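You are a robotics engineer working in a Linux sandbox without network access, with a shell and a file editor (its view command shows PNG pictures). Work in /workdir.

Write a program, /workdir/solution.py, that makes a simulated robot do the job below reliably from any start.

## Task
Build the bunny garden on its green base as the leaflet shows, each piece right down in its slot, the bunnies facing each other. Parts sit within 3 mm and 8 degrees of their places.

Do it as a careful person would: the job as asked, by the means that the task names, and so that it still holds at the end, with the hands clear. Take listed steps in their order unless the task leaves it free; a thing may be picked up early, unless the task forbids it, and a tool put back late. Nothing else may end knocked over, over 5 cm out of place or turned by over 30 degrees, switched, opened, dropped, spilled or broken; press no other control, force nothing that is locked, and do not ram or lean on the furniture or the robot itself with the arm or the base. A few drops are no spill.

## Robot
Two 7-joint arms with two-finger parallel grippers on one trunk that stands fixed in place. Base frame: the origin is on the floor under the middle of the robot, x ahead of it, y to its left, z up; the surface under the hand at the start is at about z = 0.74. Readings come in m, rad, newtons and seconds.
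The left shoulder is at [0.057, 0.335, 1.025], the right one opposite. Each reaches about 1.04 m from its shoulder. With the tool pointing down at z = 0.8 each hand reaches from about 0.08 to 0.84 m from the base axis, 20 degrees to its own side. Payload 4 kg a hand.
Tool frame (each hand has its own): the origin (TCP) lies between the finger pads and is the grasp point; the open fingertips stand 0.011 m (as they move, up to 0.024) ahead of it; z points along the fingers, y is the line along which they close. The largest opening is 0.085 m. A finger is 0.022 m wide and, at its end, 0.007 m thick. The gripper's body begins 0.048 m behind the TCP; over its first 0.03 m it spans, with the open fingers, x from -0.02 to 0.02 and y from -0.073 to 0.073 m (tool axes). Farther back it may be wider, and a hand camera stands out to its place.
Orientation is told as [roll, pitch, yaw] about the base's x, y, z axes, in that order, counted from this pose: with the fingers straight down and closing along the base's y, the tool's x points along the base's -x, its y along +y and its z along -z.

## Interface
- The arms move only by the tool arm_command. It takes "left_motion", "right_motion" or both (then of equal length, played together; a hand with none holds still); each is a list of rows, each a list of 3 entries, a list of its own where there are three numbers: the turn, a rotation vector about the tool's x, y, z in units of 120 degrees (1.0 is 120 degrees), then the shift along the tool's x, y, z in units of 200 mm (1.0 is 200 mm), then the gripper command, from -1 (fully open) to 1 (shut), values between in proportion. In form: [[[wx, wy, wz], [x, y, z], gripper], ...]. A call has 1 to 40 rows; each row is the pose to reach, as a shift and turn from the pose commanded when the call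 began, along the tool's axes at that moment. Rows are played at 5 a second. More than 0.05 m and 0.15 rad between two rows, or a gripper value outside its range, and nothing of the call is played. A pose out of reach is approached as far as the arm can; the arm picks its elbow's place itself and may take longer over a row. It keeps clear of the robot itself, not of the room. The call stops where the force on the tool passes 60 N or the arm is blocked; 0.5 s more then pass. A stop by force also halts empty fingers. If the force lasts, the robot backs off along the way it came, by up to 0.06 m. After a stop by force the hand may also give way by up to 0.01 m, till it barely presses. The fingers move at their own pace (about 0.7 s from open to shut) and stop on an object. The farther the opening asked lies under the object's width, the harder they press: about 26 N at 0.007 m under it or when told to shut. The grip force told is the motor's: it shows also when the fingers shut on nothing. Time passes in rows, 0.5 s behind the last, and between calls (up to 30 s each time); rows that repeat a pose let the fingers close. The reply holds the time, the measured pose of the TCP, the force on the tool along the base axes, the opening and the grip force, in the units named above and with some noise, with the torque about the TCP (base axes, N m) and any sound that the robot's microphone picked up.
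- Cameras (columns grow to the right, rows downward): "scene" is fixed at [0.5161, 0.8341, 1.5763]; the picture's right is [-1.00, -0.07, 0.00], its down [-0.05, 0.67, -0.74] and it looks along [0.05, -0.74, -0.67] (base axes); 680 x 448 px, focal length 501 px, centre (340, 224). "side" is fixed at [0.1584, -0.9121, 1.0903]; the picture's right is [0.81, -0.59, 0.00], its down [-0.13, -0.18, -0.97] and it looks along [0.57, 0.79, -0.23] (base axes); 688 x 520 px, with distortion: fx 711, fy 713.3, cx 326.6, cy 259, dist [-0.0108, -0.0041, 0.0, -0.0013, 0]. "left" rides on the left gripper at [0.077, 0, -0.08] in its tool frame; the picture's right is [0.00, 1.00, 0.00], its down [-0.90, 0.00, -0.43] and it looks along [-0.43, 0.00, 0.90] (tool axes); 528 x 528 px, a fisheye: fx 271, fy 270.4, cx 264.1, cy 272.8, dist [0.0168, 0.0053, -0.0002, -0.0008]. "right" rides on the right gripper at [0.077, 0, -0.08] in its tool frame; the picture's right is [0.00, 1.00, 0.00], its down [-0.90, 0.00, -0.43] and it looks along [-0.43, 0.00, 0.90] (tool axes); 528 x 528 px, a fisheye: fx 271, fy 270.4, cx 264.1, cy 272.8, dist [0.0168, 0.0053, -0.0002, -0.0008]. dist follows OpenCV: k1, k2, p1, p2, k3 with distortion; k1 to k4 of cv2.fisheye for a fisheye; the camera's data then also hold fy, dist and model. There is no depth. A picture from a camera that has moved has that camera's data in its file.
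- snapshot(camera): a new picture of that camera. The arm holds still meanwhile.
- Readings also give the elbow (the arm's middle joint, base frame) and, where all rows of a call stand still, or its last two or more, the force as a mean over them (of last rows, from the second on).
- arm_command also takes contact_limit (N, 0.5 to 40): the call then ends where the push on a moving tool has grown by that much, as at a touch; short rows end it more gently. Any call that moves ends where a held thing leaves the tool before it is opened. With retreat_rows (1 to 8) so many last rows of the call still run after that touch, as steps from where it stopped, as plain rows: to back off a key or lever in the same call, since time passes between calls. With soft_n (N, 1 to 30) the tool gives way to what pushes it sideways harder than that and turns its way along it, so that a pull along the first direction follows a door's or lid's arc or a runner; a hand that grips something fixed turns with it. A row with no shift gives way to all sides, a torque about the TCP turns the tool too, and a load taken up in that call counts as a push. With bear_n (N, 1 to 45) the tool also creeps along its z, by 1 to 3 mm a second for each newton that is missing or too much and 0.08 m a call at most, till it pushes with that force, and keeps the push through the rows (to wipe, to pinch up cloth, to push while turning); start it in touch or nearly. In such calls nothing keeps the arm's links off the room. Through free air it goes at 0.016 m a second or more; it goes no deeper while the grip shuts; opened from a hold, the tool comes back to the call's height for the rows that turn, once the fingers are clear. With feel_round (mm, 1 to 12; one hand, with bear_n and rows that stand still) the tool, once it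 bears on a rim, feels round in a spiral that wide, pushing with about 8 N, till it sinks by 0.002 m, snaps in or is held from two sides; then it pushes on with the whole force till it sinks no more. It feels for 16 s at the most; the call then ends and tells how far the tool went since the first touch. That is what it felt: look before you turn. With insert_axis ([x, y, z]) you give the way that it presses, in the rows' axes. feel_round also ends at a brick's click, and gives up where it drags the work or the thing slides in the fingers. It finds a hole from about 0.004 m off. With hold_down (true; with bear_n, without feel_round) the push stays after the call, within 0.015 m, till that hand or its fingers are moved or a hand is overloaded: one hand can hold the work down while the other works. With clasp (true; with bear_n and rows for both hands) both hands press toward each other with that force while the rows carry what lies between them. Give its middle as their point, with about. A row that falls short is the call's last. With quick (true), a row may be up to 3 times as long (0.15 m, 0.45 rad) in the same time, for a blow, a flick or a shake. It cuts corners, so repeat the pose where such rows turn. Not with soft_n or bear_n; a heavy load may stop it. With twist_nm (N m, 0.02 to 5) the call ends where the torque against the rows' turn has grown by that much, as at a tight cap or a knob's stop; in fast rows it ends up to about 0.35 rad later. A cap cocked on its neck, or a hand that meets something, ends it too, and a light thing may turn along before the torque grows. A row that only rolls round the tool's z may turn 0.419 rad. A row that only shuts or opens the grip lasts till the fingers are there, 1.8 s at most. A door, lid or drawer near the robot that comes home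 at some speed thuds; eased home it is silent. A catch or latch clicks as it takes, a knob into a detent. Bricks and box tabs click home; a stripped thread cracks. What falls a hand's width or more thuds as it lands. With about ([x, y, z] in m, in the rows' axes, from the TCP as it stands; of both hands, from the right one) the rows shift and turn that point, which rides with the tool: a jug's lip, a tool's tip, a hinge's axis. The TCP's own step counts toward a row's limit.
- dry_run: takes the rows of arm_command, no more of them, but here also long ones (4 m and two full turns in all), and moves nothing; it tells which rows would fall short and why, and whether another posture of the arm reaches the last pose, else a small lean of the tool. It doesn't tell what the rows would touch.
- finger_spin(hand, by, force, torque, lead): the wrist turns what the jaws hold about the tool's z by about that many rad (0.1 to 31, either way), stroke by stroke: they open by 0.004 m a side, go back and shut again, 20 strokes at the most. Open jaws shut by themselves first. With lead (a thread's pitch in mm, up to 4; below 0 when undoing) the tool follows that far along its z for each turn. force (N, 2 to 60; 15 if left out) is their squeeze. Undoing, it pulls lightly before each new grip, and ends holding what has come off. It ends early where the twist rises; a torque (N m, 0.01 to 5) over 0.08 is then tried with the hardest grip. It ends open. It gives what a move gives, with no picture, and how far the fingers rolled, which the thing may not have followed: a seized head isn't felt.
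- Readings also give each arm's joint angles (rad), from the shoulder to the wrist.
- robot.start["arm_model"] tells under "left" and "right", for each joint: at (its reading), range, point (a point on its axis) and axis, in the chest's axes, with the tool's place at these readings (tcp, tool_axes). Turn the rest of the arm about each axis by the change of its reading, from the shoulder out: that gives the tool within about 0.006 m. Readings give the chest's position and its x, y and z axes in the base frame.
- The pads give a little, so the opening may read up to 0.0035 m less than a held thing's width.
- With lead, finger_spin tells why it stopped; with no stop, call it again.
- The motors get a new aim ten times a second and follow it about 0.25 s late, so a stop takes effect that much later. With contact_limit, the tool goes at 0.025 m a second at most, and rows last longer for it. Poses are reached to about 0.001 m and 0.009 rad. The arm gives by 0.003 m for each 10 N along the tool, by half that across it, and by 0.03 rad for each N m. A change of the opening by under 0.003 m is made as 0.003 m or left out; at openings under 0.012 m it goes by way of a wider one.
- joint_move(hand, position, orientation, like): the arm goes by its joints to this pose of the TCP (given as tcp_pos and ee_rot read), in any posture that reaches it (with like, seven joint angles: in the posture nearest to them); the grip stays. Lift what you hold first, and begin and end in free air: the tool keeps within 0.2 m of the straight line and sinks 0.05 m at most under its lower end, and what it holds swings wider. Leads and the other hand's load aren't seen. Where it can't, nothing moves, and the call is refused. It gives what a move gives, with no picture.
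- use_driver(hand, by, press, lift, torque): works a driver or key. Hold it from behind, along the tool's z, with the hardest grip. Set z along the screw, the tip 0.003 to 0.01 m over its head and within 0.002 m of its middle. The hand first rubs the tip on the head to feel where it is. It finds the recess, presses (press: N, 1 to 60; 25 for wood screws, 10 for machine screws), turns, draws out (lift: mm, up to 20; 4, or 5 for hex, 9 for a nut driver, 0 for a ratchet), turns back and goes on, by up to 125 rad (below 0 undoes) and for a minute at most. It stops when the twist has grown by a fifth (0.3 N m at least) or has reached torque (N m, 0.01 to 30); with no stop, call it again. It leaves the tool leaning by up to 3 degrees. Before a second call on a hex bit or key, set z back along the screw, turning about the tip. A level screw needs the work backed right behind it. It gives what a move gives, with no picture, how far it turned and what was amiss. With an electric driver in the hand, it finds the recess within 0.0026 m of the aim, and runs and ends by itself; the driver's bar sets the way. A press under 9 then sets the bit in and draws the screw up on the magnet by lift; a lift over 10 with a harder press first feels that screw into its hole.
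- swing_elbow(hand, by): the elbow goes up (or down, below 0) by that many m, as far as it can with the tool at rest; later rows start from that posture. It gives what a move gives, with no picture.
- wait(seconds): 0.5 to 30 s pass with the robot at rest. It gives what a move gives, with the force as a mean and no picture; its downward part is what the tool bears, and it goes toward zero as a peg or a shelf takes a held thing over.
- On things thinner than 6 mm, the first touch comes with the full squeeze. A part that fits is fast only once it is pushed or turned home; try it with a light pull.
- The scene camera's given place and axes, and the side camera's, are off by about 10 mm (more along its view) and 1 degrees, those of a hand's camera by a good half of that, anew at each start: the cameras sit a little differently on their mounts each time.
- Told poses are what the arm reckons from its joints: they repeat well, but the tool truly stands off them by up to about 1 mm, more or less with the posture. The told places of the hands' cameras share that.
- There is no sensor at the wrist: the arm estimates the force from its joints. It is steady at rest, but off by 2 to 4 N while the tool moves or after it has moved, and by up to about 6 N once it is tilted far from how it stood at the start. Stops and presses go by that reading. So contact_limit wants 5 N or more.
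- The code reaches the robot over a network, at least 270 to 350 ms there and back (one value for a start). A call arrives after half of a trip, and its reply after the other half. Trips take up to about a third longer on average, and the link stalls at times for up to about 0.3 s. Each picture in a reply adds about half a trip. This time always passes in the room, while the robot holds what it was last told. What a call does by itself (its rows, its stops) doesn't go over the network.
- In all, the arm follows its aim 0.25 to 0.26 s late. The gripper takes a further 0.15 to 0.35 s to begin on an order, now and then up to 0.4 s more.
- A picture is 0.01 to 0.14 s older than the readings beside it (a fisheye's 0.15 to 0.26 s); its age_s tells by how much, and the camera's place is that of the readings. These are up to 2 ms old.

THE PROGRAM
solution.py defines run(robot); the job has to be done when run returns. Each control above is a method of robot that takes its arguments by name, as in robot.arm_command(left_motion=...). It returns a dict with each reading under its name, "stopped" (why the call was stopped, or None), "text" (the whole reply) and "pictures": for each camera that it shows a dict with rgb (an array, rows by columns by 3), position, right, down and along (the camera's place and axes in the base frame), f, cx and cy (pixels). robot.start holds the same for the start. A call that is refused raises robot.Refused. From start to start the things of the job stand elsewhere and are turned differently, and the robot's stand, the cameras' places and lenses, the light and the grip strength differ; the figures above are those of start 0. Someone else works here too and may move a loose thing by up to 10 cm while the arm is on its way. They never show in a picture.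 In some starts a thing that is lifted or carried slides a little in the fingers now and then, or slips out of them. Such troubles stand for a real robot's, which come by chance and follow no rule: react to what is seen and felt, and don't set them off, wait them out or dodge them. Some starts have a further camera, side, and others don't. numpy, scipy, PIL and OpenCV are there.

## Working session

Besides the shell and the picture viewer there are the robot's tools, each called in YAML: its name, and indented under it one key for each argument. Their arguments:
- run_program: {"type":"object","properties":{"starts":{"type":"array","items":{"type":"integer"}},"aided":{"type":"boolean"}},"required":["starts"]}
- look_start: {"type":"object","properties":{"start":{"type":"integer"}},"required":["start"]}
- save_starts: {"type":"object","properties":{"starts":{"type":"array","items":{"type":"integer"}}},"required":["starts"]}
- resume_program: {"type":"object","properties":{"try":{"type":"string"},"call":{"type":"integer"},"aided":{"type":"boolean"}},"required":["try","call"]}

Start 0 reads:
t: 0.0
left_tcp_pos: [0.3314, 0.5483, 1.0565]
left_ee_rot: [0.002, 0.0, 0.0]
left_contact_force: [0.0, 0.0, 0.0]
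left_moment: [0.0, 0.0, 0.0]
left_finger_gap: 0.0851
left_grip_force: 0.1
left_joint angles: [-0.506, 0.099, 0.194, 1.721, -0.019, 1.323, -2.438]
left_elbow: [0.0951, 0.3561, 1.4427]
right_tcp_pos: [0.4739, -0.2666, 1.0388]
right_ee_rot: [0.002, -0.002, -0.002]
right_contact_force: [0.0, 0.0, 0.0]
right_moment: [0.0, 0.0, 0.0]
right_finger_gap: 0.0851
right_grip_force: 0.1
right_joint angles: [-0.648, 0.637, -1.395, 1.529, 0.627, 1.497, 2.384]
right_elbow: [0.2488, -0.4869, 1.367]
chest position: [0.0001, 0.0001, 1.0248]
chest axes: [[1.0, 0.0001, 0.0], [-0.0001, 1.0, 0.0], [0.0, 0.0, 1.0]]
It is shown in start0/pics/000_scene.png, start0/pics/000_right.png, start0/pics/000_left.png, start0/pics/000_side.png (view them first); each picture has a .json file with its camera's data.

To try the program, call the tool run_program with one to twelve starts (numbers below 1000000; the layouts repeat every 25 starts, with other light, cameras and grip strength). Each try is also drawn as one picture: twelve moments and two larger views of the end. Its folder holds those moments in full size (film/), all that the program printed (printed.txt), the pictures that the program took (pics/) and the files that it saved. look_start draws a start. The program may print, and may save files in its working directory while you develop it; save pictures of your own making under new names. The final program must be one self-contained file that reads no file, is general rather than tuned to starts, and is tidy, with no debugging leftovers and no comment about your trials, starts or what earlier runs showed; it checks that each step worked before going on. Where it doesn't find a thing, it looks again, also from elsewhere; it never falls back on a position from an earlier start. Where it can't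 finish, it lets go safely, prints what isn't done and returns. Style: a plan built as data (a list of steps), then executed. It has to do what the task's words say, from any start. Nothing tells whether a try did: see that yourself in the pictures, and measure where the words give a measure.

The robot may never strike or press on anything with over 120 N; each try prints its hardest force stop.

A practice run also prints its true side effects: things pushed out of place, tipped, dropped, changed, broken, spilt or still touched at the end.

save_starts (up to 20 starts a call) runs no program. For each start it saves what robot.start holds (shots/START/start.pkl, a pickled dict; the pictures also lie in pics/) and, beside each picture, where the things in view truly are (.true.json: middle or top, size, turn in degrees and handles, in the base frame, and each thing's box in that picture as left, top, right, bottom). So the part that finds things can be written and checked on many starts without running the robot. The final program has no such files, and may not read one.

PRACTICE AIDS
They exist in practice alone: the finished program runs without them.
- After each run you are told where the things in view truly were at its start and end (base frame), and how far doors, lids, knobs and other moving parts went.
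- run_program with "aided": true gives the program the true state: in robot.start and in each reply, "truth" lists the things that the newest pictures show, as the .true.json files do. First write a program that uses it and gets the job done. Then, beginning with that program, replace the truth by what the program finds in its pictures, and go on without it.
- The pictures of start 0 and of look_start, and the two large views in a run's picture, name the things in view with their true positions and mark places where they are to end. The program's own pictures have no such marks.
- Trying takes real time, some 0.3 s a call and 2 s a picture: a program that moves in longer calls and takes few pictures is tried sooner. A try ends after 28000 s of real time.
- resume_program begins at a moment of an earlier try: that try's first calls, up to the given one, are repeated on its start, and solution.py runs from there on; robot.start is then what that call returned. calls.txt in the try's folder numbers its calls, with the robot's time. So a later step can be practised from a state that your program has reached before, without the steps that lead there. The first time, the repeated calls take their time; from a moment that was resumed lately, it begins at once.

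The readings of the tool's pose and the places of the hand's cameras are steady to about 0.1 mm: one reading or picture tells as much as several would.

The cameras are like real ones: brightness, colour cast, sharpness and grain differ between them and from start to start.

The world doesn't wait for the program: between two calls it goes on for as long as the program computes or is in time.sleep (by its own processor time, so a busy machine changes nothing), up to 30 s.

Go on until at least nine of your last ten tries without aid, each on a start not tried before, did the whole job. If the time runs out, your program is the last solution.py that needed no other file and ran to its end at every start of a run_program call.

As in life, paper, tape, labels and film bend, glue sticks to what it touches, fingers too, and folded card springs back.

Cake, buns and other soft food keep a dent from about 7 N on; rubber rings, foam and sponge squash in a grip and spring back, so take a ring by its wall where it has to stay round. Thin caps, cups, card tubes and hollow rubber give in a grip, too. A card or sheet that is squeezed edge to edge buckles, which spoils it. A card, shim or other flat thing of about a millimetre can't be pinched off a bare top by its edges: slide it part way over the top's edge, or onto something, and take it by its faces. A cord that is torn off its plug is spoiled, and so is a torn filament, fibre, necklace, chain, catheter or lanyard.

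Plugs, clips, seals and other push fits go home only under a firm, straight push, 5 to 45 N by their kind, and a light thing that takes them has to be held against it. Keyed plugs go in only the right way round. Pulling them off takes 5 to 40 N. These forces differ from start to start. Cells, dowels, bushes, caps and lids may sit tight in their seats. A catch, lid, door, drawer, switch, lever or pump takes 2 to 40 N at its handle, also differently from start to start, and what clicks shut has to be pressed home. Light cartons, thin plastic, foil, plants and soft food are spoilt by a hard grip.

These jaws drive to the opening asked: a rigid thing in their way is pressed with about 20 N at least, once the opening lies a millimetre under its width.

```bash
cd /workdir; ls -laR . | head -50; for f in start0/pics/*.json; do echo $f; cat $f; echo; done; nproc; free -g; python3 -c "import cv2, scipy, numpy, sys; print(cv2.__version__, scipy.__version__, numpy.__version__, sys.version)"; pip list 2>/dev/null
```

```text
.:
total 16
drwxr-xr-x  4 agent agent 4096 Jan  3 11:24 .
drwxr-xr-x 22 root  root  4096 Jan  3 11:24 ..
drwxr-xr-x  2 agent agent 4096 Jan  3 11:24 pics
drwxr-xr-x  3 agent agent 4096 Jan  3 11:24 start0

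./pics:
total 8
drwxr-xr-x 2 agent agent 4096 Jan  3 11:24 .
drwxr-xr-x 4 agent agent 4096 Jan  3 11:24 ..

./start0:
total 12
drwxr-xr-x 3 agent agent 4096 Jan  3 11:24 .
drwxr-xr-x 4 agent agent 4096 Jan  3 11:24 ..
drwxr-xr-x 2 agent agent 4096 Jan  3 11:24 pics

./start0/pics:
total 1812
drwxr-xr-x 2 agent agent   4096 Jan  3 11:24 .
drwxr-xr-x 3 agent agent   4096 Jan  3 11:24 ..
-rw-r--r-- 1 agent agent    272 Jan  1  1970 000_left.json
-rw-r--r-- 1 agent agent 414644 Jan  1  1970 000_left.png
-rw-r--r-- 1 agent agent    270 Jan  1  1970 000_right.json
-rw-r--r-- 1 agent agent 451617 Jan  1  1970 000_right.png
-rw-r--r-- 1 agent agent    199 Jan  1  1970 000_scene.json
-rw-r--r-- 1 agent agent 471236 Jan  1  1970 000_scene.png
-rw-r--r-- 1 agent agent    276 Jan  1  1970 000_side.json
-rw-r--r-- 1 agent agent 479923 Jan  1  1970 000_side.png
start0/pics/000_left.json
{"position": [0.2544, 0.5484, 1.1356], "right": [-0.0011, 1.0, 0.0004], "down": [0.9027, 0.0007, 0.4302], "along": [0.4302, 0.0008, -0.9027], "f": 271.0, "cx": 264.1, "cy": 272.8, "fy": 270.4, "dist": [0.0168, 0.0053, -0.0002, -0.0008], "model": "fisheye", "age_s": 0.202}
start0/pics/000_right.json
{"position": [0.3957, -0.2661, 1.118], "right": [0.0003, 1.0, 0.0009], "down": [0.9022, -0.0007, 0.4313], "along": [0.4313, 0.0007, -0.9022], "f": 271.0, "cx": 264.1, "cy": 272.8, "fy": 270.4, "dist": [0.0168, 0.0053, -0.0002, -0.0008], "model": "fisheye", "age_s": 0.2}
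start0/pics/000_scene.json
{"position": [0.5161, 0.8341, 1.5763], "right": [-0.9973, -0.0737, 0.0], "down": [-0.0496, 0.6713, -0.7396], "along": [0.0545, -0.7376, -0.6731], "f": 500.8, "cx": 340.0, "cy": 224.0, "age_s": 0.018}
start0/pics/000_side.json
{"position": [0.1584, -0.9121, 1.0903], "right": [0.8098, -0.5868, 0.0], "down": [-0.1337, -0.1845, -0.9737], "along": [0.5713, 0.7884, -0.2279], "f": 711.0, "cx": 326.6, "cy": 259.0, "fy": 713.3, "dist": [-0.0108, -0.0041, 0.0, -0.0013, 0], "model": "radial", "age_s": 0.039}
2
               total        used        free      shared  buff/cache   available
Mem:               3           0           3           0           0           3
Swap:              0           0           0
4.12.0 1.16.1 2.3.5 3.13.15 (main, Aug  5 2026, 12:25:43) [GCC 15.3.0]
```

View /workdir/start0/pics/000_scene.png

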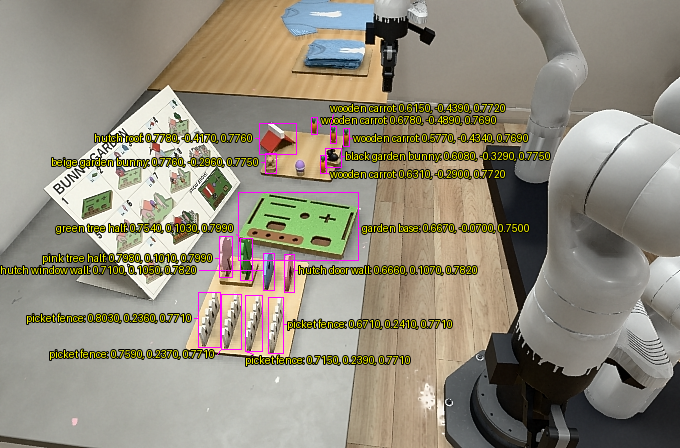

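View /workdir/start0/pics/000_right.png

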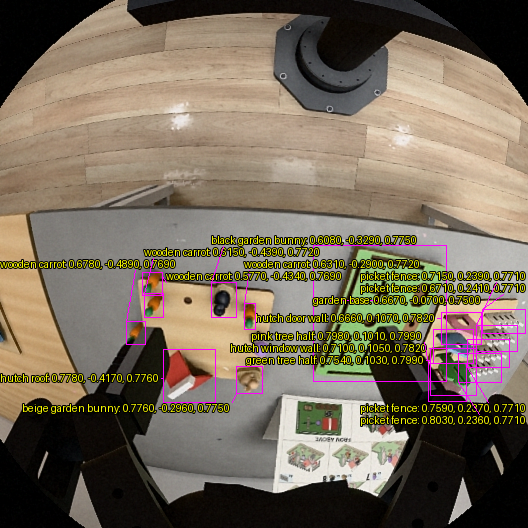

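View /workdir/start0/pics/000_left.png

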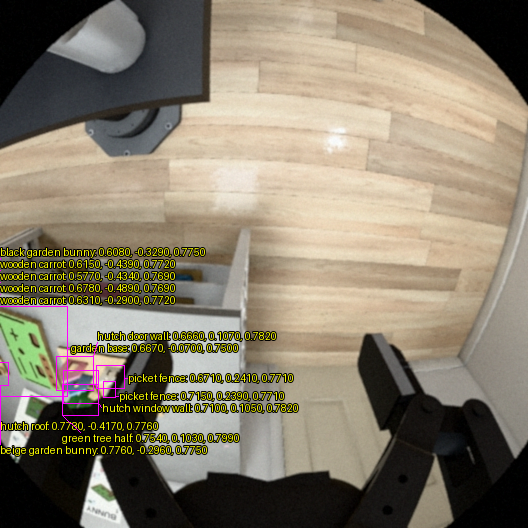

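View /workdir/start0/pics/000_side.png

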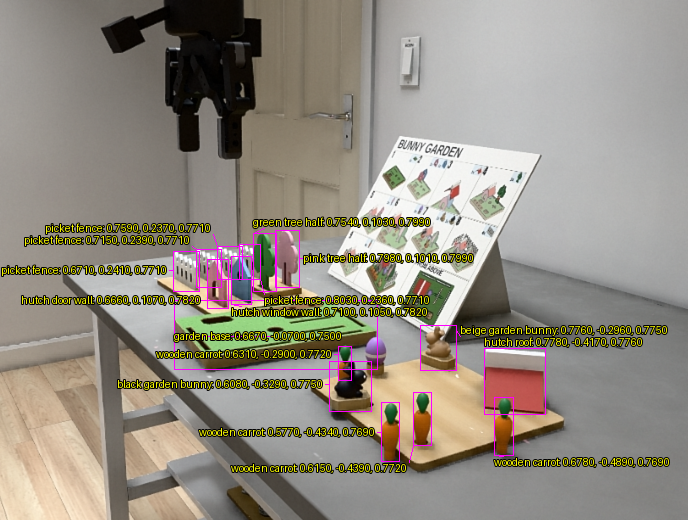

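save_starts:
  starts: [0,1,2,3,4,5,6,7,8,9,10,11,12,13,14,15,16,17,18,19]

```text
shots/0: start.pkl, pics/000_scene.true.json, pics/000_right.true.json, pics/000_left.true.json, pics/000_side.true.json
shots/1: start.pkl, pics/000_scene.true.json, pics/000_right.true.json, pics/000_left.true.json, pics/000_side.true.json
shots/2: start.pkl, pics/000_scene.true.json, pics/000_right.true.json, pics/000_left.true.json, pics/000_side.true.json
shots/3: start.pkl, pics/000_scene.true.json, pics/000_right.true.json, pics/000_left.true.json, pics/000_side.true.json
shots/4: start.pkl, pics/000_scene.true.json, pics/000_right.true.json, pics/000_left.true.json, pics/000_side.true.json
shots/5: start.pkl, pics/000_scene.true.json, pics/000_right.true.json, pics/000_left.true.json, pics/000_side.true.json
shots/6: start.pkl, pics/000_scene.true.json, pics/000_right.true.json, pics/000_left.true.json, pics/000_side.true.json
shots/7: start.pkl, pics/000_scene.true.json, pics/000_right.true.json, pics/000_left.true.json, pics/000_side.true.json
shots/8: start.pkl, pics/000_scene.true.json, pics/000_right.true.json, pics/000_left.true.json, pics/000_side.true.json
shots/9: start.pkl, pics/000_scene.true.json, pics/000_right.true.json, pics/000_left.true.json, pics/000_side.true.json
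shots/10: start.pkl, pics/000_scene.true.json, pics/000_right.true.json, pics/000_left.true.json, pics/000_side.true.json
shots/11: start.pkl, pics/000_scene.true.json, pics/000_right.true.json, pics/000_left.true.json, pics/000_side.true.json
shots/12: start.pkl, pics/000_scene.true.json, pics/000_right.true.json, pics/000_left.true.json, pics/000_side.true.json
shots/13: start.pkl, pics/000_scene.true.json, pics/000_right.true.json, pics/000_left.true.json, pics/000_side.true.json
shots/14: start.pkl, pics/000_scene.true.json, pics/000_right.true.json, pics/000_left.true.json, pics/000_side.true.json
shots/15: start.pkl, pics/000_scene.true.json, pics/000_right.true.json, pics/000_left.true.json, pics/000_side.true.json
shots/16: start.pkl, pics/000_scene.true.json, pics/000_right.true.json, pics/000_left.true.json, pics/000_side.true.json
shots/17: start.pkl, pics/000_scene.true.json, pics/000_right.true.json, pics/000_left.true.json, pics/000_side.true.json
shots/18: start.pkl, pics/000_scene.true.json, pics/000_right.true.json, pics/000_left.true.json, pics/000_side.true.json
shots/19: start.pkl, pics/000_scene.true.json, pics/000_right.true.json, pics/000_left.true.json, pics/000_side.true.json
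```

look_start:
  start: 1

```text
t: 0.0
left_tcp_pos: [0.5021, 0.2078, 0.9835]
left_ee_rot: [0.0, 0.001, 0.0]
left_contact_force: [0.0, 0.0, 0.0]
left_moment: [0.0, 0.0, 0.0]
left_finger_gap: 0.0852
left_grip_force: 0.1
left_joint angles: [-0.298, 0.574, -0.925, 1.525, 0.471, 1.278, 2.456]
left_elbow: [0.272, 0.404, 1.3811]
right_tcp_pos: [0.4765, -0.2613, 1.0842]
right_ee_rot: [0.002, 0.0, -0.002]
right_contact_force: [0.0, 0.0, 0.0]
right_moment: [0.0, 0.0, 0.0]
right_finger_gap: 0.0852
right_grip_force: 0.0
right_joint angles: [-0.574, 0.503, -1.213, 1.4, 0.468, 1.552, 2.538]
right_elbow: [0.221, -0.445, 1.396]
chest position: [0.0, -0.0001, 1.0248]
chest axes: [[1.0, 0.0, 0.0], [0.0, 1.0, 0.0], [0.0, 0.0, 1.0]]
pictures: runs/002_start1/pics/000_scene.png, runs/002_start1/pics/000_right.png, runs/002_start1/pics/000_left.png, runs/002_start1/pics/000_side.png
```

save_starts:
  starts: [20,21,22,23,24]

```text
shots/20: start.pkl, pics/000_scene.true.json, pics/000_right.true.json, pics/000_left.true.json, pics/000_side.true.json
shots/21: start.pkl, pics/000_scene.true.json, pics/000_right.true.json, pics/000_left.true.json, pics/000_side.true.json
shots/22: start.pkl, pics/000_scene.true.json, pics/000_right.true.json, pics/000_left.true.json, pics/000_side.true.json
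shots/23: start.pkl, pics/000_scene.true.json, pics/000_right.true.json, pics/000_left.true.json, pics/000_side.true.json
shots/24: start.pkl, pics/000_scene.true.json, pics/000_right.true.json, pics/000_left.true.json, pics/000_side.true.json
```

```bash
cd /workdir; ls shots/0 shots/0/pics; cat shots/0/pics/000_scene.true.json; python3 -c "
import pickle
d=pickle.load(open('shots/0/start.pkl','rb'))
for k,v in d.items():
    if k!='pictures': print(k,v)
    else:
        for c,p in v.items(): print(c,{a:b for a,b in p.items() if a!='rgb'})
"
```

```text
shots/0:
pics
start.pkl

shots/0/pics:
000_left.json
000_left.png
000_left.true.json
000_right.json
000_right.png
000_right.true.json
000_scene.json
000_scene.png
000_scene.true.json
000_side.json
000_side.png
000_side.true.json
{"time_s": 0.0, "things": [{"name": "garden base", "centre": [0.667, -0.07, 0.75], "size": [0.25, 0.17, 0.02], "yaw": 170.0, "tilt": 0, "foot_top_z": [0.74, 0.76], "box": [238, 192, 358, 260]}, {"name": "picket fence", "centre": [0.671, 0.241, 0.771], "size": [0.098, 0.006, 0.058], "yaw": -92.0, "tilt": 0, "foot_top_z": [0.742, 0.8], "box": [268, 297, 283, 353]}, {"name": "picket fence", "centre": [0.715, 0.239, 0.771], "size": [0.098, 0.006, 0.058], "yaw": -92.0, "tilt": 0, "foot_top_z": [0.742, 0.8], "box": [245, 295, 262, 351]}, {"name": "picket fence", "centre": [0.759, 0.237, 0.771], "size": [0.098, 0.006, 0.058], "yaw": -92.0, "tilt": 0, "foot_top_z": [0.742, 0.8], "box": [221, 294, 241, 349]}, {"name": "picket fence", "centre": [0.803, 0.236, 0.771], "size": [0.098, 0.006, 0.058], "yaw": -92.0, "tilt": 0, "foot_top_z": [0.742, 0.8], "box": [198, 292, 220, 347]}, {"name": "hutch door wall", "centre": [0.666, 0.107, 0.782], "size": [0.064, 0.006, 0.08], "yaw": -92.0, "tilt": 0, "foot_top_z":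 [0.742, 0.822], "box": [284, 254, 294, 292]}, {"name": "hutch window wall", "centre": [0.71, 0.105, 0.782], "size": [0.064, 0.006, 0.08], "yaw": -92.0, "tilt": 0, "foot_top_z": [0.742, 0.822], "box": [263, 253, 274, 290]}, {"name": "hutch roof", "centre": [0.778, -0.417, 0.776], "size": [0.086, 0.066, 0.054], "yaw": 43.0, "tilt": 0, "foot_top_z": [0.749, 0.803], "box": [259, 123, 296, 154]}, {"name": "green tree half", "centre": [0.754, 0.103, 0.799], "size": [0.069, 0.006, 0.113], "yaw": -92.0, "tilt": 0, "foot_top_z": [0.742, 0.855], "box": [240, 238, 252, 280]}, {"name": "pink tree half", "centre": [0.798, 0.101, 0.799], "size": [0.069, 0.006, 0.113], "yaw": -92.0, "tilt": 0, "foot_top_z": [0.742, 0.855], "box": [219, 236, 232, 277]}, {"name": "wooden carrot", "centre": [0.631, -0.29, 0.772], "size": [0.018, 0.018, 0.059], "yaw": -96.0, "tilt": 0, "foot_top_z": [0.743, 0.802], "box": [320, 155, 326, 173]}, {"name": "wooden carrot", "centre": [0.678, -0.489, 0.769], "size": [0.018, 0.018, 0.059], "yaw": -9.0, "tilt": 0, "foot_top_z": [0.74, 0.799], "box": [311, 117, 317, 134]}, {"name": "wooden carrot", "centre": [0.577, -0.434, 0.769], "size": [0.018, 0.018, 0.059], "yaw": -82.0, "tilt": 0, "foot_top_z": [0.74, 0.799], "box": [343, 128, 349, 146]}, {"name": "wooden carrot", "centre": [0.615, -0.439, 0.772], "size": [0.018, 0.018, 0.059], "yaw": -96.0, "tilt": 0, "foot_top_z": [0.743, 0.802], "box": [330, 126, 336, 143]}, {"name": "black garden bunny", "centre": [0.608, -0.329, 0.775], "size": [0.044, 0.028, 0.052], "yaw": 156.0, "tilt": 0, "foot_top_z": [0.749, 0.801], "box": [325, 148, 341, 167]}, {"name": "beige garden bunny", "centre": [0.776, -0.296, 0.775], "size": [0.044, 0.028, 0.052], "yaw": -82.0, "tilt": 0, "foot_top_z": [0.749, 0.801], "box": [265, 153, 276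, 173]}]}stopped None
text t: 0.0
left_tcp_pos: [0.3314, 0.5483, 1.0565]
left_ee_rot: [0.002, 0.0, 0.0]
left_contact_force: [0.0, 0.0, 0.0]
left_moment: [0.0, 0.0, 0.0]
left_finger_gap: 0.0851
left_grip_force: 0.1
left_joint angles: [-0.506, 0.099, 0.194, 1.721, -0.019, 1.323, -2.438]
left_elbow: [0.0951, 0.3561, 1.4427]
right_tcp_pos: [0.4739, -0.2666, 1.0388]
right_ee_rot: [0.002, -0.002, -0.002]
right_contact_force: [0.0, 0.0, 0.0]
right_moment: [0.0, 0.0, 0.0]
right_finger_gap: 0.0851
right_grip_force: 0.1
right_joint angles: [-0.648, 0.637, -1.395, 1.529, 0.627, 1.497, 2.384]
right_elbow: [0.2488, -0.4869, 1.367]
chest position: [0.0001, 0.0001, 1.0248]
chest axes: [[1.0, 0.0001, 0.0], [-0.0001, 1.0, 0.0], [0.0, 0.0, 1.0]]
t 0.0
left_tcp_pos [0.3314, 0.5483, 1.0565]
left_ee_rot [0.002, 0.0, 0.0]
left_contact_force [0.0, 0.0, 0.0]
left_moment [0.0, 0.0, 0.0]
left_finger_gap 0.0851
left_grip_force 0.1
left_joint angles [-0.506, 0.099, 0.194, 1.721, -0.019, 1.323, -2.438]
left_elbow [0.0951, 0.3561, 1.4427]
right_tcp_pos [0.4739, -0.2666, 1.0388]
right_ee_rot [0.002, -0.002, -0.002]
right_contact_force [0.0, 0.0, 0.0]
right_moment [0.0, 0.0, 0.0]
right_finger_gap 0.0851
right_grip_force 0.1
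right_joint angles [-0.648, 0.637, -1.395, 1.529, 0.627, 1.497, 2.384]
right_elbow [0.2488, -0.4869, 1.367]
chest position [0.0001, 0.0001, 1.0248]
chest axes [[1.0, 0.0001, 0.0], [-0.0001, 1.0, 0.0], [0.0, 0.0, 1.0]]
scene {'position': array([0.5161, 0.8341, 1.5763]), 'right': array([-0.9973, -0.0737,  0.    ]), 'down': array([-0.0496,  0.6713, -0.7396]), 'along': array([ 0.0545, -0.7376, -0.6731]), 'f': 500.8, 'cx': 340.0, 'cy': 224.0, 'age_s': 0.018}
right {'position': array([ 0.3957, -0.2661,  1.118 ]), 'right': array([3.e-04, 1.e+00, 9.e-04]), 'down': array([ 9.022e-01, -7.000e-04,  4.313e-01]), 'along': array([ 4.313e-01,  7.000e-04, -9.022e-01]), 'f': 271.0, 'cx': 264.1, 'cy': 272.8, 'fy': 270.4, 'dist': array([ 0.0168,  0.0053, -0.0002, -0.0008]), 'model': 'fisheye', 'age_s': 0.2}
left {'position': array([0.2544, 0.5484, 1.1356]), 'right': array([-1.1e-03,  1.0e+00,  4.0e-04]), 'down': array([9.027e-01, 7.000e-04, 4.302e-01]), 'along': array([ 4.302e-01,  8.000e-04, -9.027e-01]), 'f': 271.0, 'cx': 264.1, 'cy': 272.8, 'fy': 270.4, 'dist': array([ 0.0168,  0.0053, -0.0002, -0.0008]), 'model': 'fisheye', 'age_s': 0.202}
side {'position': array([ 0.1584, -0.9121,  1.0903]), 'right': array([ 0.8098, -0.5868,  0.    ]), 'down': array([-0.1337, -0.1845, -0.9737]), 'along': array([ 0.5713,  0.7884, -0.2279]), 'f': 711.0, 'cx': 326.6, 'cy': 259.0, 'fy': 713.3, 'dist': array([-0.0108, -0.0041,  0.    , -0.0013,  0.    ]), 'model': 'radial', 'age_s': 0.039}
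arm_model {'left': {'at': [-0.50632, 0.09983, 0.19373, 1.72107, -0.01868, 1.32244, -2.43805], 'range': [[-3.05433, 3.05433], [-2.19911, 2.19911], [-3.05433, 3.05433], [0.03491, 2.53073], [-3.05433, 3.05433], [-2.04204, 2.04204], [-3.05433, 3.05433]], 'point': [[0.06, 0.33, -0.1284], [0.0574, 0.3347, 0.0], [0.0726, 0.3504, 0.2093], [0.0951, 0.3557, 0.4185], [0.2532, 0.4816, 0.3672], [0.3315, 0.548, 0.3412], [0.3316, 0.548, 0.1737]], 'axis': [[0.0, 0.0, -1.0], [-0.485, 0.8745, 0.0], [0.0871, 0.0483, 0.995], [-0.6435, 0.7652, 0.0192], [0.7389, 0.6275, -0.2457], [-0.6471, 0.7624, 0.0011], [-0.0006, 0.001, -1.0]], 'slides': [False, False, False, False, False, False, False], 'tcp': [0.3315, 0.5481, 0.0317], 'tool_axes': [[-1.0, -0.0002, 0.0006], [-0.0002, 1.0, 0.001], [-0.0006, 0.001, -1.0]]}, 'right': {'at': [-0.64804, 0.63739, -1.39487, 1.52908, 0.62727, 1.49819, 2.38447], 'range': [[-3.05433, 3.05433], [-2.19911, 2.19911], [-3.05433, 3.05433], [0.03491, 2.53073], [-3.05433, 3.05433], [-2.04204, 2.04204], [-3.05433, 3.05433]], 'point': [[0.06, -0.33, -0.1284], [0.0568, -0.3343, 0.0], [0.1527, -0.4149, 0.1691], [0.2492, -0.4866, 0.3419], [0.3971, -0.34, 0.3309], [0.4738, -0.2673, 0.3235], [0.4739, -0.2669, 0.156]], 'axis': [[0.0, 0.0, 1.0], [0.6036, 0.7973, 0.0], [-0.4744, 0.3592, -0.8037], [-0.5252, 0.6172, 0.5859], [-0.7257, -0.6844, 0.0705], [-0.6861, 0.7275, 0.0005], [-0.0011, -0.0017, 1.0]], 'slides': [False, False, False, False, False, False, False], 'tcp': [0.4741, -0.2667, 0.014], 'tool_axes': [[-1.0, 0.001, -0.0011], [0.001, 1.0, 0.0017], [0.0011, 0.0017, -1.0]]}}
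```

View /workdir/runs/002_start1/pics/000_scene.png

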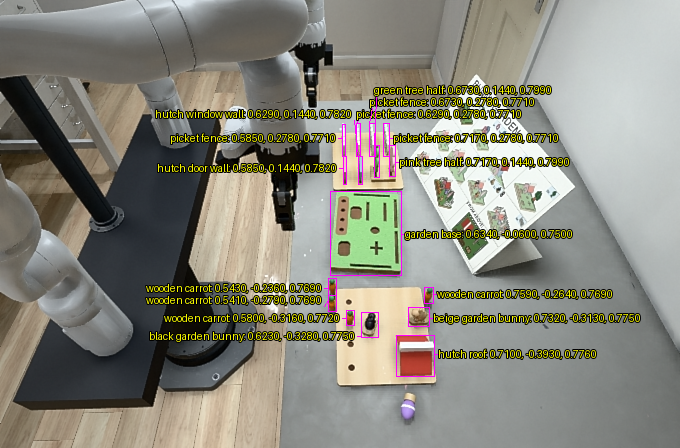

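```bash
cd /workdir; mkdir -p view; cat > summ.py <<'E'
import json,glob,pickle
for s in range(25):
    d=pickle.load(open(f'shots/{s}/start.pkl','rb'))
    th={}
    best=[]
    for f in glob.glob(f'shots/{s}/pics/*.true.json'):
        for t in json.load(open(f))['things']:
            th[(t['name'],tuple(t['centre']))]=t
    print('---',s,list(d['pictures']), d['pictures']['scene']['position'], d['left_tcp_pos'],d['right_tcp_pos'])
    print('  '+'; '.join(f"{t['name'].replace('wooden ','').replace('garden ','').replace('hutch ','').replace('picket ','').replace(' half','').replace(' wall','')} {t['centre'][0]:.3f},{t['centre'][1]:.3f},{t['centre'][2]:.3f} {t['yaw']:.0f}"+(f" T{t['tilt']}" if t['tilt'] else '') for t in th.values()))
E
python3 summ.py
python3 -c "
from PIL import Image
import pickle
for k in range(2):
    W=Image.new('RGB',(3*680,4*448))
    for i in range(12):
        d=pickle.load(open(f'shots/{k*12+i}/start.pkl','rb'))
        W.paste(Image.fromarray(d['pictures']['scene']['rgb']),((i%3)*680,(i//3)*448))
    W.save(f'view/m{k}.png')
"
```

```text
--- 0 ['scene', 'right', 'left', 'side'] [0.5161 0.8341 1.5763] [0.3314, 0.5483, 1.0565] [0.4739, -0.2666, 1.0388]
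  base 0.667,-0.070,0.750 170; fence 0.671,0.241,0.771 -92; fence 0.715,0.239,0.771 -92; fence 0.759,0.237,0.771 -92; fence 0.803,0.236,0.771 -92; door 0.666,0.107,0.782 -92; window 0.710,0.105,0.782 -92; roof 0.778,-0.417,0.776 43; green tree 0.754,0.103,0.799 -92; pink tree 0.798,0.101,0.799 -92; carrot 0.631,-0.290,0.772 -96; carrot 0.678,-0.489,0.769 -9; carrot 0.577,-0.434,0.769 -82; carrot 0.615,-0.439,0.772 -96; black bunny 0.608,-0.329,0.775 156; beige bunny 0.776,-0.296,0.775 -82
--- 1 ['scene', 'right', 'left', 'side'] [ 0.5396 -0.7159  1.5862] [0.5021, 0.2078, 0.9835] [0.4765, -0.2613, 1.0842]
  base 0.634,-0.060,0.750 -95; fence 0.585,0.278,0.771 -90; fence 0.629,0.278,0.771 -90; fence 0.673,0.278,0.771 -90; fence 0.717,0.278,0.771 -90; door 0.585,0.144,0.782 -90; window 0.629,0.144,0.782 -90; roof 0.710,-0.393,0.776 -90; green tree 0.673,0.144,0.799 -90; pink tree 0.717,0.144,0.799 -90; carrot 0.541,-0.279,0.769 55; carrot 0.580,-0.316,0.772 -90; carrot 0.543,-0.236,0.769 121; carrot 0.759,-0.264,0.769 -19; black bunny 0.623,-0.328,0.775 -112; beige bunny 0.732,-0.313,0.775 1
--- 2 ['scene', 'right', 'left', 'side'] [ 1.1039 -0.5033  1.422 ] [0.5492, 0.3032, 0.9955] [0.4962, -0.2228, 0.9893]
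  base 0.678,-0.004,0.750 -95; fence 0.575,0.348,0.771 -90; fence 0.619,0.348,0.771 -90; fence 0.663,0.348,0.771 -90; fence 0.707,0.347,0.771 -90; door 0.574,0.214,0.782 -90; window 0.618,0.214,0.782 -90; roof 0.707,-0.327,0.771 -33 T6; green tree 0.662,0.213,0.799 -90; pink tree 0.706,0.213,0.799 -90; carrot 0.513,-0.161,0.769 4; carrot 0.607,-0.396,0.769 -123; carrot 0.545,-0.298,0.772 -93; carrot 0.704,-0.402,0.769 84; black bunny 0.581,-0.133,0.763 166 T64; beige bunny 0.653,-0.188,0.775 132
--- 3 ['scene', 'right', 'left', 'side'] [ 0.3724 -0.74    1.4439] [0.483, 0.2493, 1.0302] [0.4374, -0.1424, 1.0876]
  base 0.677,0.001,0.750 -85; fence 0.575,0.339,0.771 -87; fence 0.619,0.341,0.771 -87; fence 0.663,0.343,0.771 -87; fence 0.707,0.345,0.771 -87; door 0.582,0.205,0.782 -87; window 0.626,0.207,0.782 -87; roof 0.776,-0.334,0.771 153 T6; green tree 0.670,0.209,0.799 -87; pink tree 0.714,0.211,0.799 -87; carrot 0.536,-0.423,0.749 46 T90; carrot 0.562,-0.166,0.769 -33; carrot 0.568,-0.254,0.769 52; carrot 0.682,-0.151,0.769 -81; black bunny 0.634,-0.230,0.775 -168; beige bunny 0.702,-0.239,0.775 -117
--- 4 ['scene', 'right', 'left', 'side'] [0.7281 0.6604 1.4613] [0.4911, 0.2328, 1.0398] [0.5042, -0.2026, 0.9875]
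  base 0.678,-0.023,0.750 -86; fence 0.552,0.303,0.771 -84; fence 0.595,0.308,0.771 -84; fence 0.639,0.313,0.771 -84; fence 0.683,0.317,0.771 -84; door 0.567,0.170,0.782 -84; window 0.610,0.174,0.782 -84; roof 0.744,-0.404,0.771 4 T6; green tree 0.654,0.179,0.799 -84; pink tree 0.698,0.184,0.799 -84; carrot 0.540,-0.276,0.769 171; carrot 0.550,-0.190,0.769 88; carrot 0.601,-0.350,0.772 -91; carrot 0.600,-0.400,0.772 -91; black bunny 0.631,-0.296,0.775 -3; beige bunny 0.709,-0.259,0.775 81
--- 5 ['scene', 'right', 'left', 'side'] [0.9641 0.5488 1.5185] [0.4994, 0.2147, 1.0557] [0.4937, -0.2271, 1.0115]
  base 0.649,-0.024,0.750 -175; fence 0.637,0.347,0.771 -92; fence 0.681,0.346,0.771 -92; fence 0.725,0.344,0.771 -92; fence 0.769,0.343,0.771 -92; door 0.632,0.213,0.782 -92; window 0.676,0.212,0.782 -92; roof 0.739,-0.332,0.776 -91; green tree 0.720,0.210,0.799 -92; pink tree 0.764,0.209,0.799 -92; carrot 0.726,-0.157,0.769 -164; carrot 0.572,-0.274,0.769 15; carrot 0.795,-0.211,0.769 81; carrot 0.574,-0.187,0.769 -168; black bunny 0.664,-0.188,0.775 -62; beige bunny 0.721,-0.253,0.775 25
--- 6 ['scene', 'right', 'left', 'side'] [ 0.3714 -0.5854  1.6431] [0.4462, 0.1126, 1.088] [0.4119, -0.2042, 1.0833]
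  base 0.640,-0.073,0.750 172; fence 0.627,0.262,0.771 -94; fence 0.671,0.259,0.771 -94; fence 0.715,0.256,0.771 -94; fence 0.759,0.254,0.771 -94; door 0.618,0.128,0.782 -94; window 0.662,0.125,0.782 -94; roof 0.741,-0.438,0.771 -90 T6; green tree 0.706,0.122,0.799 -94; pink tree 0.750,0.120,0.799 -94; carrot 0.534,-0.317,0.769 145; carrot 0.753,-0.319,0.769 61; carrot 0.568,-0.372,0.772 -93; carrot 0.525,-0.377,0.769 143; black bunny 0.612,-0.243,0.775 128; beige bunny 0.712,-0.195,0.751 175 T103
--- 7 ['scene', 'right', 'left', 'side'] [ 0.7556 -0.6999  1.3811] [0.4959, 0.2237, 1.0226] [0.5133, -0.1776, 0.9932]
  base 0.629,0.022,0.750 -2; fence 0.603,0.385,0.771 -96; fence 0.647,0.381,0.771 -96; fence 0.690,0.376,0.771 -96; fence 0.734,0.372,0.771 -96; door 0.589,0.252,0.782 -96; window 0.633,0.248,0.782 -96; roof 0.677,-0.294,0.776 -93; green tree 0.677,0.243,0.799 -96; pink tree 0.721,0.238,0.799 -96; carrot 0.577,-0.117,0.769 47; carrot 0.518,-0.128,0.769 -86; carrot 0.685,-0.367,0.769 -110; carrot 0.508,-0.191,0.769 60; black bunny 0.612,-0.167,0.775 -96; beige bunny 0.682,-0.139,0.775 68
--- 8 ['scene', 'right', 'left', 'side'] [0.4786 0.9598 1.6372] [0.4389, 0.1369, 1.0627] [0.5101, -0.1868, 1.0292]
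  base 0.640,-0.026,0.750 -32; fence 0.606,0.322,0.771 -93; fence 0.650,0.319,0.771 -93; fence 0.694,0.316,0.771 -93; fence 0.738,0.314,0.771 -93; door 0.598,0.188,0.782 -93; window 0.642,0.185,0.782 -93; roof 0.707,-0.341,0.771 -9 T6; green tree 0.685,0.182,0.799 -93; pink tree 0.729,0.180,0.799 -93; carrot 0.524,-0.295,0.769 -112; carrot 0.526,-0.222,0.769 -151; carrot 0.577,-0.415,0.769 13; carrot 0.517,-0.361,0.769 114; black bunny 0.548,-0.130,0.751 7 T104; beige bunny 0.704,-0.237,0.775 -44
--- 9 ['scene', 'right', 'left', 'side'] [0.8945 0.5633 1.586 ] [0.5196, 0.3505, 0.9816] [0.5068, -0.1951, 0.9998]
  base 0.680,0.066,0.750 -90; fence 0.575,0.399,0.771 -87; fence 0.619,0.401,0.771 -87; fence 0.663,0.403,0.771 -87; fence 0.707,0.406,0.771 -87; door 0.582,0.265,0.782 -87; window 0.625,0.267,0.782 -87; roof 0.756,-0.288,0.771 -5 T6; green tree 0.669,0.269,0.799 -87; pink tree 0.713,0.271,0.799 -87; carrot 0.683,-0.333,0.769 -90; carrot 0.548,-0.094,0.769 -84; carrot 0.682,-0.415,0.769 -2; carrot 0.753,-0.085,0.769 173; black bunny 0.653,-0.116,0.775 162; beige bunny 0.754,-0.148,0.775 -31
--- 10 ['scene', 'right', 'left', 'side'] [ 0.1837 -0.7753  1.7776] [0.4878, 0.3226, 1.0863] [0.3744, -0.0391, 1.0381]
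  base 0.630,0.129,0.750 -167; fence 0.561,0.453,0.771 -90; fence 0.605,0.453,0.771 -90; fence 0.649,0.453,0.771 -90; fence 0.693,0.453,0.771 -90; door 0.561,0.319,0.782 -90; window 0.605,0.319,0.782 -90; roof 0.739,-0.255,0.771 -51 T6; green tree 0.649,0.318,0.799 -90; pink tree 0.693,0.318,0.799 -90; carrot 0.669,-0.044,0.769 136; carrot 0.766,-0.064,0.769 -72; carrot 0.558,-0.202,0.769 102; carrot 0.585,-0.292,0.769 -83; black bunny 0.650,-0.140,0.775 86; beige bunny 0.709,-0.161,0.775 -91
--- 11 ['scene', 'right', 'left', 'side'] [ 0.4712 -0.8408  1.4066] [0.5163, 0.1694, 1.0385] [0.4823, -0.2504, 1.0563]
  base 0.748,-0.105,0.750 -92; fence 0.641,0.240,0.771 -92; fence 0.685,0.238,0.771 -92; fence 0.729,0.237,0.771 -92; fence 0.772,0.236,0.771 -92; door 0.637,0.106,0.782 -92; window 0.681,0.105,0.782 -92; roof 0.687,-0.490,0.771 -68 T6; green tree 0.725,0.103,0.799 -92; pink tree 0.769,0.102,0.799 -92; carrot 0.606,-0.307,0.772 -93; carrot 0.603,-0.357,0.772 -93; carrot 0.781,-0.370,0.769 171; carrot 0.564,-0.401,0.769 -146; black bunny 0.697,-0.353,0.775 115; beige bunny 0.754,-0.286,0.775 68
--- 12 ['scene', 'right', 'left', 'side'] [ 0.3656 -0.5576  1.4954] [0.4695, 0.2741, 1.0519] [0.3736, -0.0393, 1.0471]
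  base 0.603,0.072,0.750 11; fence 0.548,0.437,0.771 -85; fence 0.592,0.441,0.771 -85; fence 0.636,0.444,0.771 -85; fence 0.680,0.448,0.771 -85; door 0.559,0.303,0.782 -85; window 0.603,0.307,0.782 -85; roof 0.754,-0.237,0.776 68; green tree 0.647,0.311,0.799 -85; pink tree 0.691,0.314,0.799 -85; carrot 0.771,-0.080,0.769 68; carrot 0.623,-0.297,0.769 -118; carrot 0.599,-0.205,0.772 -85; carrot 0.695,-0.054,0.769 125; black bunny 0.650,-0.081,0.775 -78; beige bunny 0.715,-0.115,0.775 -85
--- 13 ['scene', 'right', 'left', 'side'] [ 0.0106 -0.6487  1.4698] [0.4511, 0.597, 1.0492] [0.5465, -0.4111, 1.0022]
  base 0.611,-0.130,0.750 16; fence 0.632,0.221,0.771 -97; fence 0.676,0.216,0.771 -97; fence 0.719,0.210,0.771 -97; fence 0.763,0.204,0.771 -97; door 0.615,0.088,0.782 -97; window 0.658,0.083,0.782 -97; roof 0.713,-0.464,0.771 163 T6; green tree 0.702,0.077,0.799 -97; pink tree 0.746,0.071,0.799 -97; carrot 0.570,-0.326,0.772 -94; carrot 0.741,-0.399,0.769 -118; carrot 0.522,-0.486,0.769 -141; carrot 0.596,-0.527,0.769 62; black bunny 0.647,-0.324,0.775 -86; beige bunny 0.692,-0.355,0.775 -94
--- 14 ['scene', 'right', 'left', 'side'] [ 0.4077 -0.7165  1.3851] [0.4659, 0.2801, 1.0085] [0.4556, -0.0657, 1.0579]
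  base 0.639,0.084,0.750 168; fence 0.579,0.423,0.771 -86; fence 0.623,0.427,0.771 -86; fence 0.667,0.430,0.771 -86; fence 0.711,0.433,0.771 -86; door 0.589,0.290,0.782 -86; window 0.633,0.293,0.782 -86; roof 0.766,-0.283,0.772 -121 T9; green tree 0.677,0.296,0.799 -86; pink tree 0.721,0.299,0.799 -86; carrot 0.616,-0.068,0.769 -63; carrot 0.549,-0.194,0.769 -20; carrot 0.553,-0.151,0.769 -104; carrot 0.595,-0.264,0.772 -88; black bunny 0.682,-0.147,0.775 173; beige bunny 0.742,-0.116,0.775 132
--- 15 ['scene', 'right', 'left', 'side'] [0.5372 0.6586 1.4953] [0.4812, 0.2521, 1.0169] [0.4376, -0.1405, 1.0496]
  base 0.604,-0.035,0.750 -174; fence 0.573,0.310,0.771 -93; fence 0.617,0.308,0.771 -93; fence 0.661,0.305,0.771 -93; fence 0.705,0.303,0.771 -93; door 0.565,0.176,0.782 -93; window 0.609,0.174,0.782 -93; roof 0.704,-0.403,0.771 178 T6; green tree 0.653,0.171,0.799 -93; pink tree 0.697,0.169,0.799 -93; carrot 0.568,-0.433,0.769 23; carrot 0.508,-0.183,0.769 -47; carrot 0.489,-0.389,0.769 -146; carrot 0.492,-0.346,0.769 -73; black bunny 0.659,-0.314,0.775 -59; beige bunny 0.691,-0.217,0.775 100
--- 16 ['scene', 'right', 'left', 'side'] [ 0.6119 -0.7155  1.5094] [0.4713, 0.2706, 1.0547] [0.5209, -0.1546, 1.0301]
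  base 0.681,-0.030,0.750 -79; fence 0.608,0.305,0.771 -84; fence 0.652,0.309,0.771 -84; fence 0.696,0.314,0.771 -84; fence 0.740,0.318,0.771 -84; door 0.621,0.172,0.782 -84; window 0.665,0.176,0.782 -84; roof 0.817,-0.398,0.771 9 T6; green tree 0.709,0.180,0.799 -84; pink tree 0.753,0.184,0.799 -84; carrot 0.658,-0.237,0.772 -84; carrot 0.611,-0.216,0.769 10; carrot 0.657,-0.196,0.769 159; carrot 0.624,-0.262,0.769 -110; black bunny 0.717,-0.251,0.775 -84; beige bunny 0.792,-0.193,0.775 -162
--- 17 ['scene', 'right', 'left', 'side'] [0.1894 0.6972 1.3601] [0.4962, 0.221, 1.0615] [0.5276, -0.1303, 0.9838]
  base 0.614,-0.010,0.750 3; fence 0.561,0.349,0.771 -89; fence 0.605,0.350,0.771 -89; fence 0.649,0.351,0.771 -89; fence 0.693,0.352,0.771 -89; door 0.564,0.215,0.782 -89; window 0.608,0.216,0.782 -89; roof 0.685,-0.349,0.771 91 T6; green tree 0.652,0.217,0.799 -89; pink tree 0.696,0.218,0.799 -89; carrot 0.486,-0.139,0.769 0; carrot 0.751,-0.381,0.769 -28; carrot 0.531,-0.282,0.769 141; carrot 0.623,-0.150,0.769 -39; black bunny 0.579,-0.209,0.775 63; beige bunny 0.685,-0.176,0.775 41
--- 18 ['scene', 'right', 'left', 'side'] [1.1256 0.3222 1.4838] [0.4472, 0.1064, 1.0643] [0.4882, -0.2388, 1.041]
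  base 0.619,-0.102,0.750 92; fence 0.605,0.241,0.771 -93; fence 0.649,0.239,0.771 -93; fence 0.693,0.237,0.771 -93; fence 0.737,0.235,0.771 -93; door 0.599,0.107,0.782 -93; window 0.643,0.105,0.782 -93; roof 0.678,-0.509,0.773 -3 T12; green tree 0.687,0.103,0.799 -93; pink tree 0.731,0.101,0.799 -93; carrot 0.652,-0.264,0.769 -176; carrot 0.756,-0.353,0.769 -68; carrot 0.529,-0.450,0.769 87; carrot 0.533,-0.392,0.769 -159; black bunny 0.590,-0.289,0.775 146; beige bunny 0.698,-0.328,0.775 -93
--- 19 ['scene', 'right', 'left', 'side'] [0.1871 0.8627 2.2445] [0.4902, 0.2352, 1.0537] [0.4371, -0.1431, 1.0912]
  base 0.606,-0.028,0.750 -162; fence 0.573,0.333,0.771 -91; fence 0.617,0.332,0.771 -91; fence 0.661,0.331,0.771 -91; fence 0.705,0.331,0.771 -91; door 0.571,0.199,0.782 -91; window 0.615,0.198,0.782 -91; roof 0.725,-0.336,0.771 169 T6; green tree 0.659,0.197,0.799 -91; pink tree 0.703,0.196,0.799 -91; carrot 0.561,-0.211,0.772 -91; carrot 0.544,-0.244,0.758 112 T90; carrot 0.737,-0.231,0.769 -178; carrot 0.559,-0.361,0.772 -91; black bunny 0.618,-0.219,0.775 31; beige bunny 0.640,-0.300,0.775 -108
--- 20 ['scene', 'right', 'left', 'side'] [ 0.4612 -0.6777  1.5366] [0.4912, 0.2326, 1.0138] [0.4126, -0.2018, 1.0765]
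  base 0.678,-0.061,0.750 155; fence 0.665,0.284,0.771 -92; fence 0.709,0.282,0.771 -92; fence 0.753,0.281,0.771 -92; fence 0.797,0.279,0.771 -92; door 0.660,0.150,0.782 -92; window 0.704,0.149,0.782 -92; roof 0.773,-0.355,0.776 -50; green tree 0.748,0.147,0.799 -92; pink tree 0.792,0.145,0.799 -92; carrot 0.589,-0.294,0.769 -49; carrot 0.626,-0.304,0.772 -93; carrot 0.580,-0.339,0.769 54; carrot 0.708,-0.458,0.769 52; black bunny 0.621,-0.232,0.775 -32; beige bunny 0.734,-0.241,0.775 30
--- 21 ['scene', 'right', 'left', 'side'] [ 0.9688 -0.6411  1.4757] [0.4688, 0.2751, 1.0774] [0.5302, -0.1196, 1.0166]
  base 0.645,0.006,0.750 -81; fence 0.556,0.343,0.771 -84; fence 0.599,0.347,0.771 -84; fence 0.643,0.352,0.771 -84; fence 0.687,0.357,0.771 -84; door 0.570,0.209,0.782 -84; window 0.614,0.214,0.782 -84; roof 0.772,-0.367,0.772 -137 T11; green tree 0.658,0.219,0.799 -84; pink tree 0.701,0.224,0.799 -84; carrot 0.602,-0.207,0.772 -83; carrot 0.540,-0.208,0.769 -97; carrot 0.655,-0.157,0.769 -154; carrot 0.640,-0.402,0.769 57; black bunny 0.690,-0.236,0.775 49; beige bunny 0.759,-0.255,0.775 132
--- 22 ['scene', 'right', 'left', 'side'] [ 0.6943 -0.6614  1.5832] [0.4784, 0.2586, 1.0826] [0.5043, -0.2023, 1.0373]
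  base 0.681,-0.017,0.750 -90; fence 0.604,0.345,0.771 -91; fence 0.648,0.344,0.771 -91; fence 0.692,0.343,0.771 -91; fence 0.736,0.343,0.771 -91; door 0.602,0.211,0.782 -91; window 0.646,0.210,0.782 -91; roof 0.715,-0.327,0.776 -91; green tree 0.690,0.209,0.799 -91; pink tree 0.734,0.209,0.799 -91; carrot 0.763,-0.246,0.769 -57; carrot 0.739,-0.399,0.769 95; carrot 0.545,-0.378,0.769 -22; carrot 0.549,-0.301,0.769 19; black bunny 0.601,-0.278,0.775 10; beige bunny 0.710,-0.220,0.775 -91
--- 23 ['scene', 'right', 'left', 'side'] [ 0.8684 -1.3533  1.7659] [0.5362, 0.3257, 1.0028] [0.4293, -0.1638, 1.082]
  base 0.657,0.021,0.750 165; fence 0.638,0.369,0.771 -95; fence 0.682,0.365,0.771 -95; fence 0.726,0.362,0.771 -95; fence 0.770,0.358,0.771 -95; door 0.627,0.235,0.782 -95; window 0.671,0.232,0.782 -95; roof 0.700,-0.307,0.776 84; green tree 0.715,0.228,0.799 -95; pink tree 0.759,0.224,0.799 -95; carrot 0.543,-0.218,0.769 -49; carrot 0.587,-0.242,0.772 -91; carrot 0.536,-0.287,0.769 135; carrot 0.628,-0.131,0.769 23; black bunny 0.688,-0.210,0.775 -93; beige bunny 0.752,-0.206,0.775 142
--- 24 ['scene', 'right', 'left', 'side'] [0.817  0.5054 1.6453] [0.4363, 0.3244, 1.0878] [0.454, -0.0739, 1.0416]
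  base 0.634,0.067,0.750 -91; fence 0.573,0.399,0.771 -89; fence 0.617,0.400,0.771 -89; fence 0.661,0.400,0.771 -89; fence 0.705,0.401,0.771 -89; door 0.576,0.265,0.782 -89; window 0.620,0.266,0.782 -89; roof 0.706,-0.305,0.771 -97 T6; green tree 0.664,0.266,0.799 -89; pink tree 0.708,0.267,0.799 -89; carrot 0.526,-0.191,0.769 -161; carrot 0.524,-0.096,0.769 -39; carrot 0.568,-0.245,0.772 -90; carrot 0.568,-0.295,0.772 -90; black bunny 0.619,-0.221,0.775 137; beige bunny 0.708,-0.076,0.760 -174 T74
```

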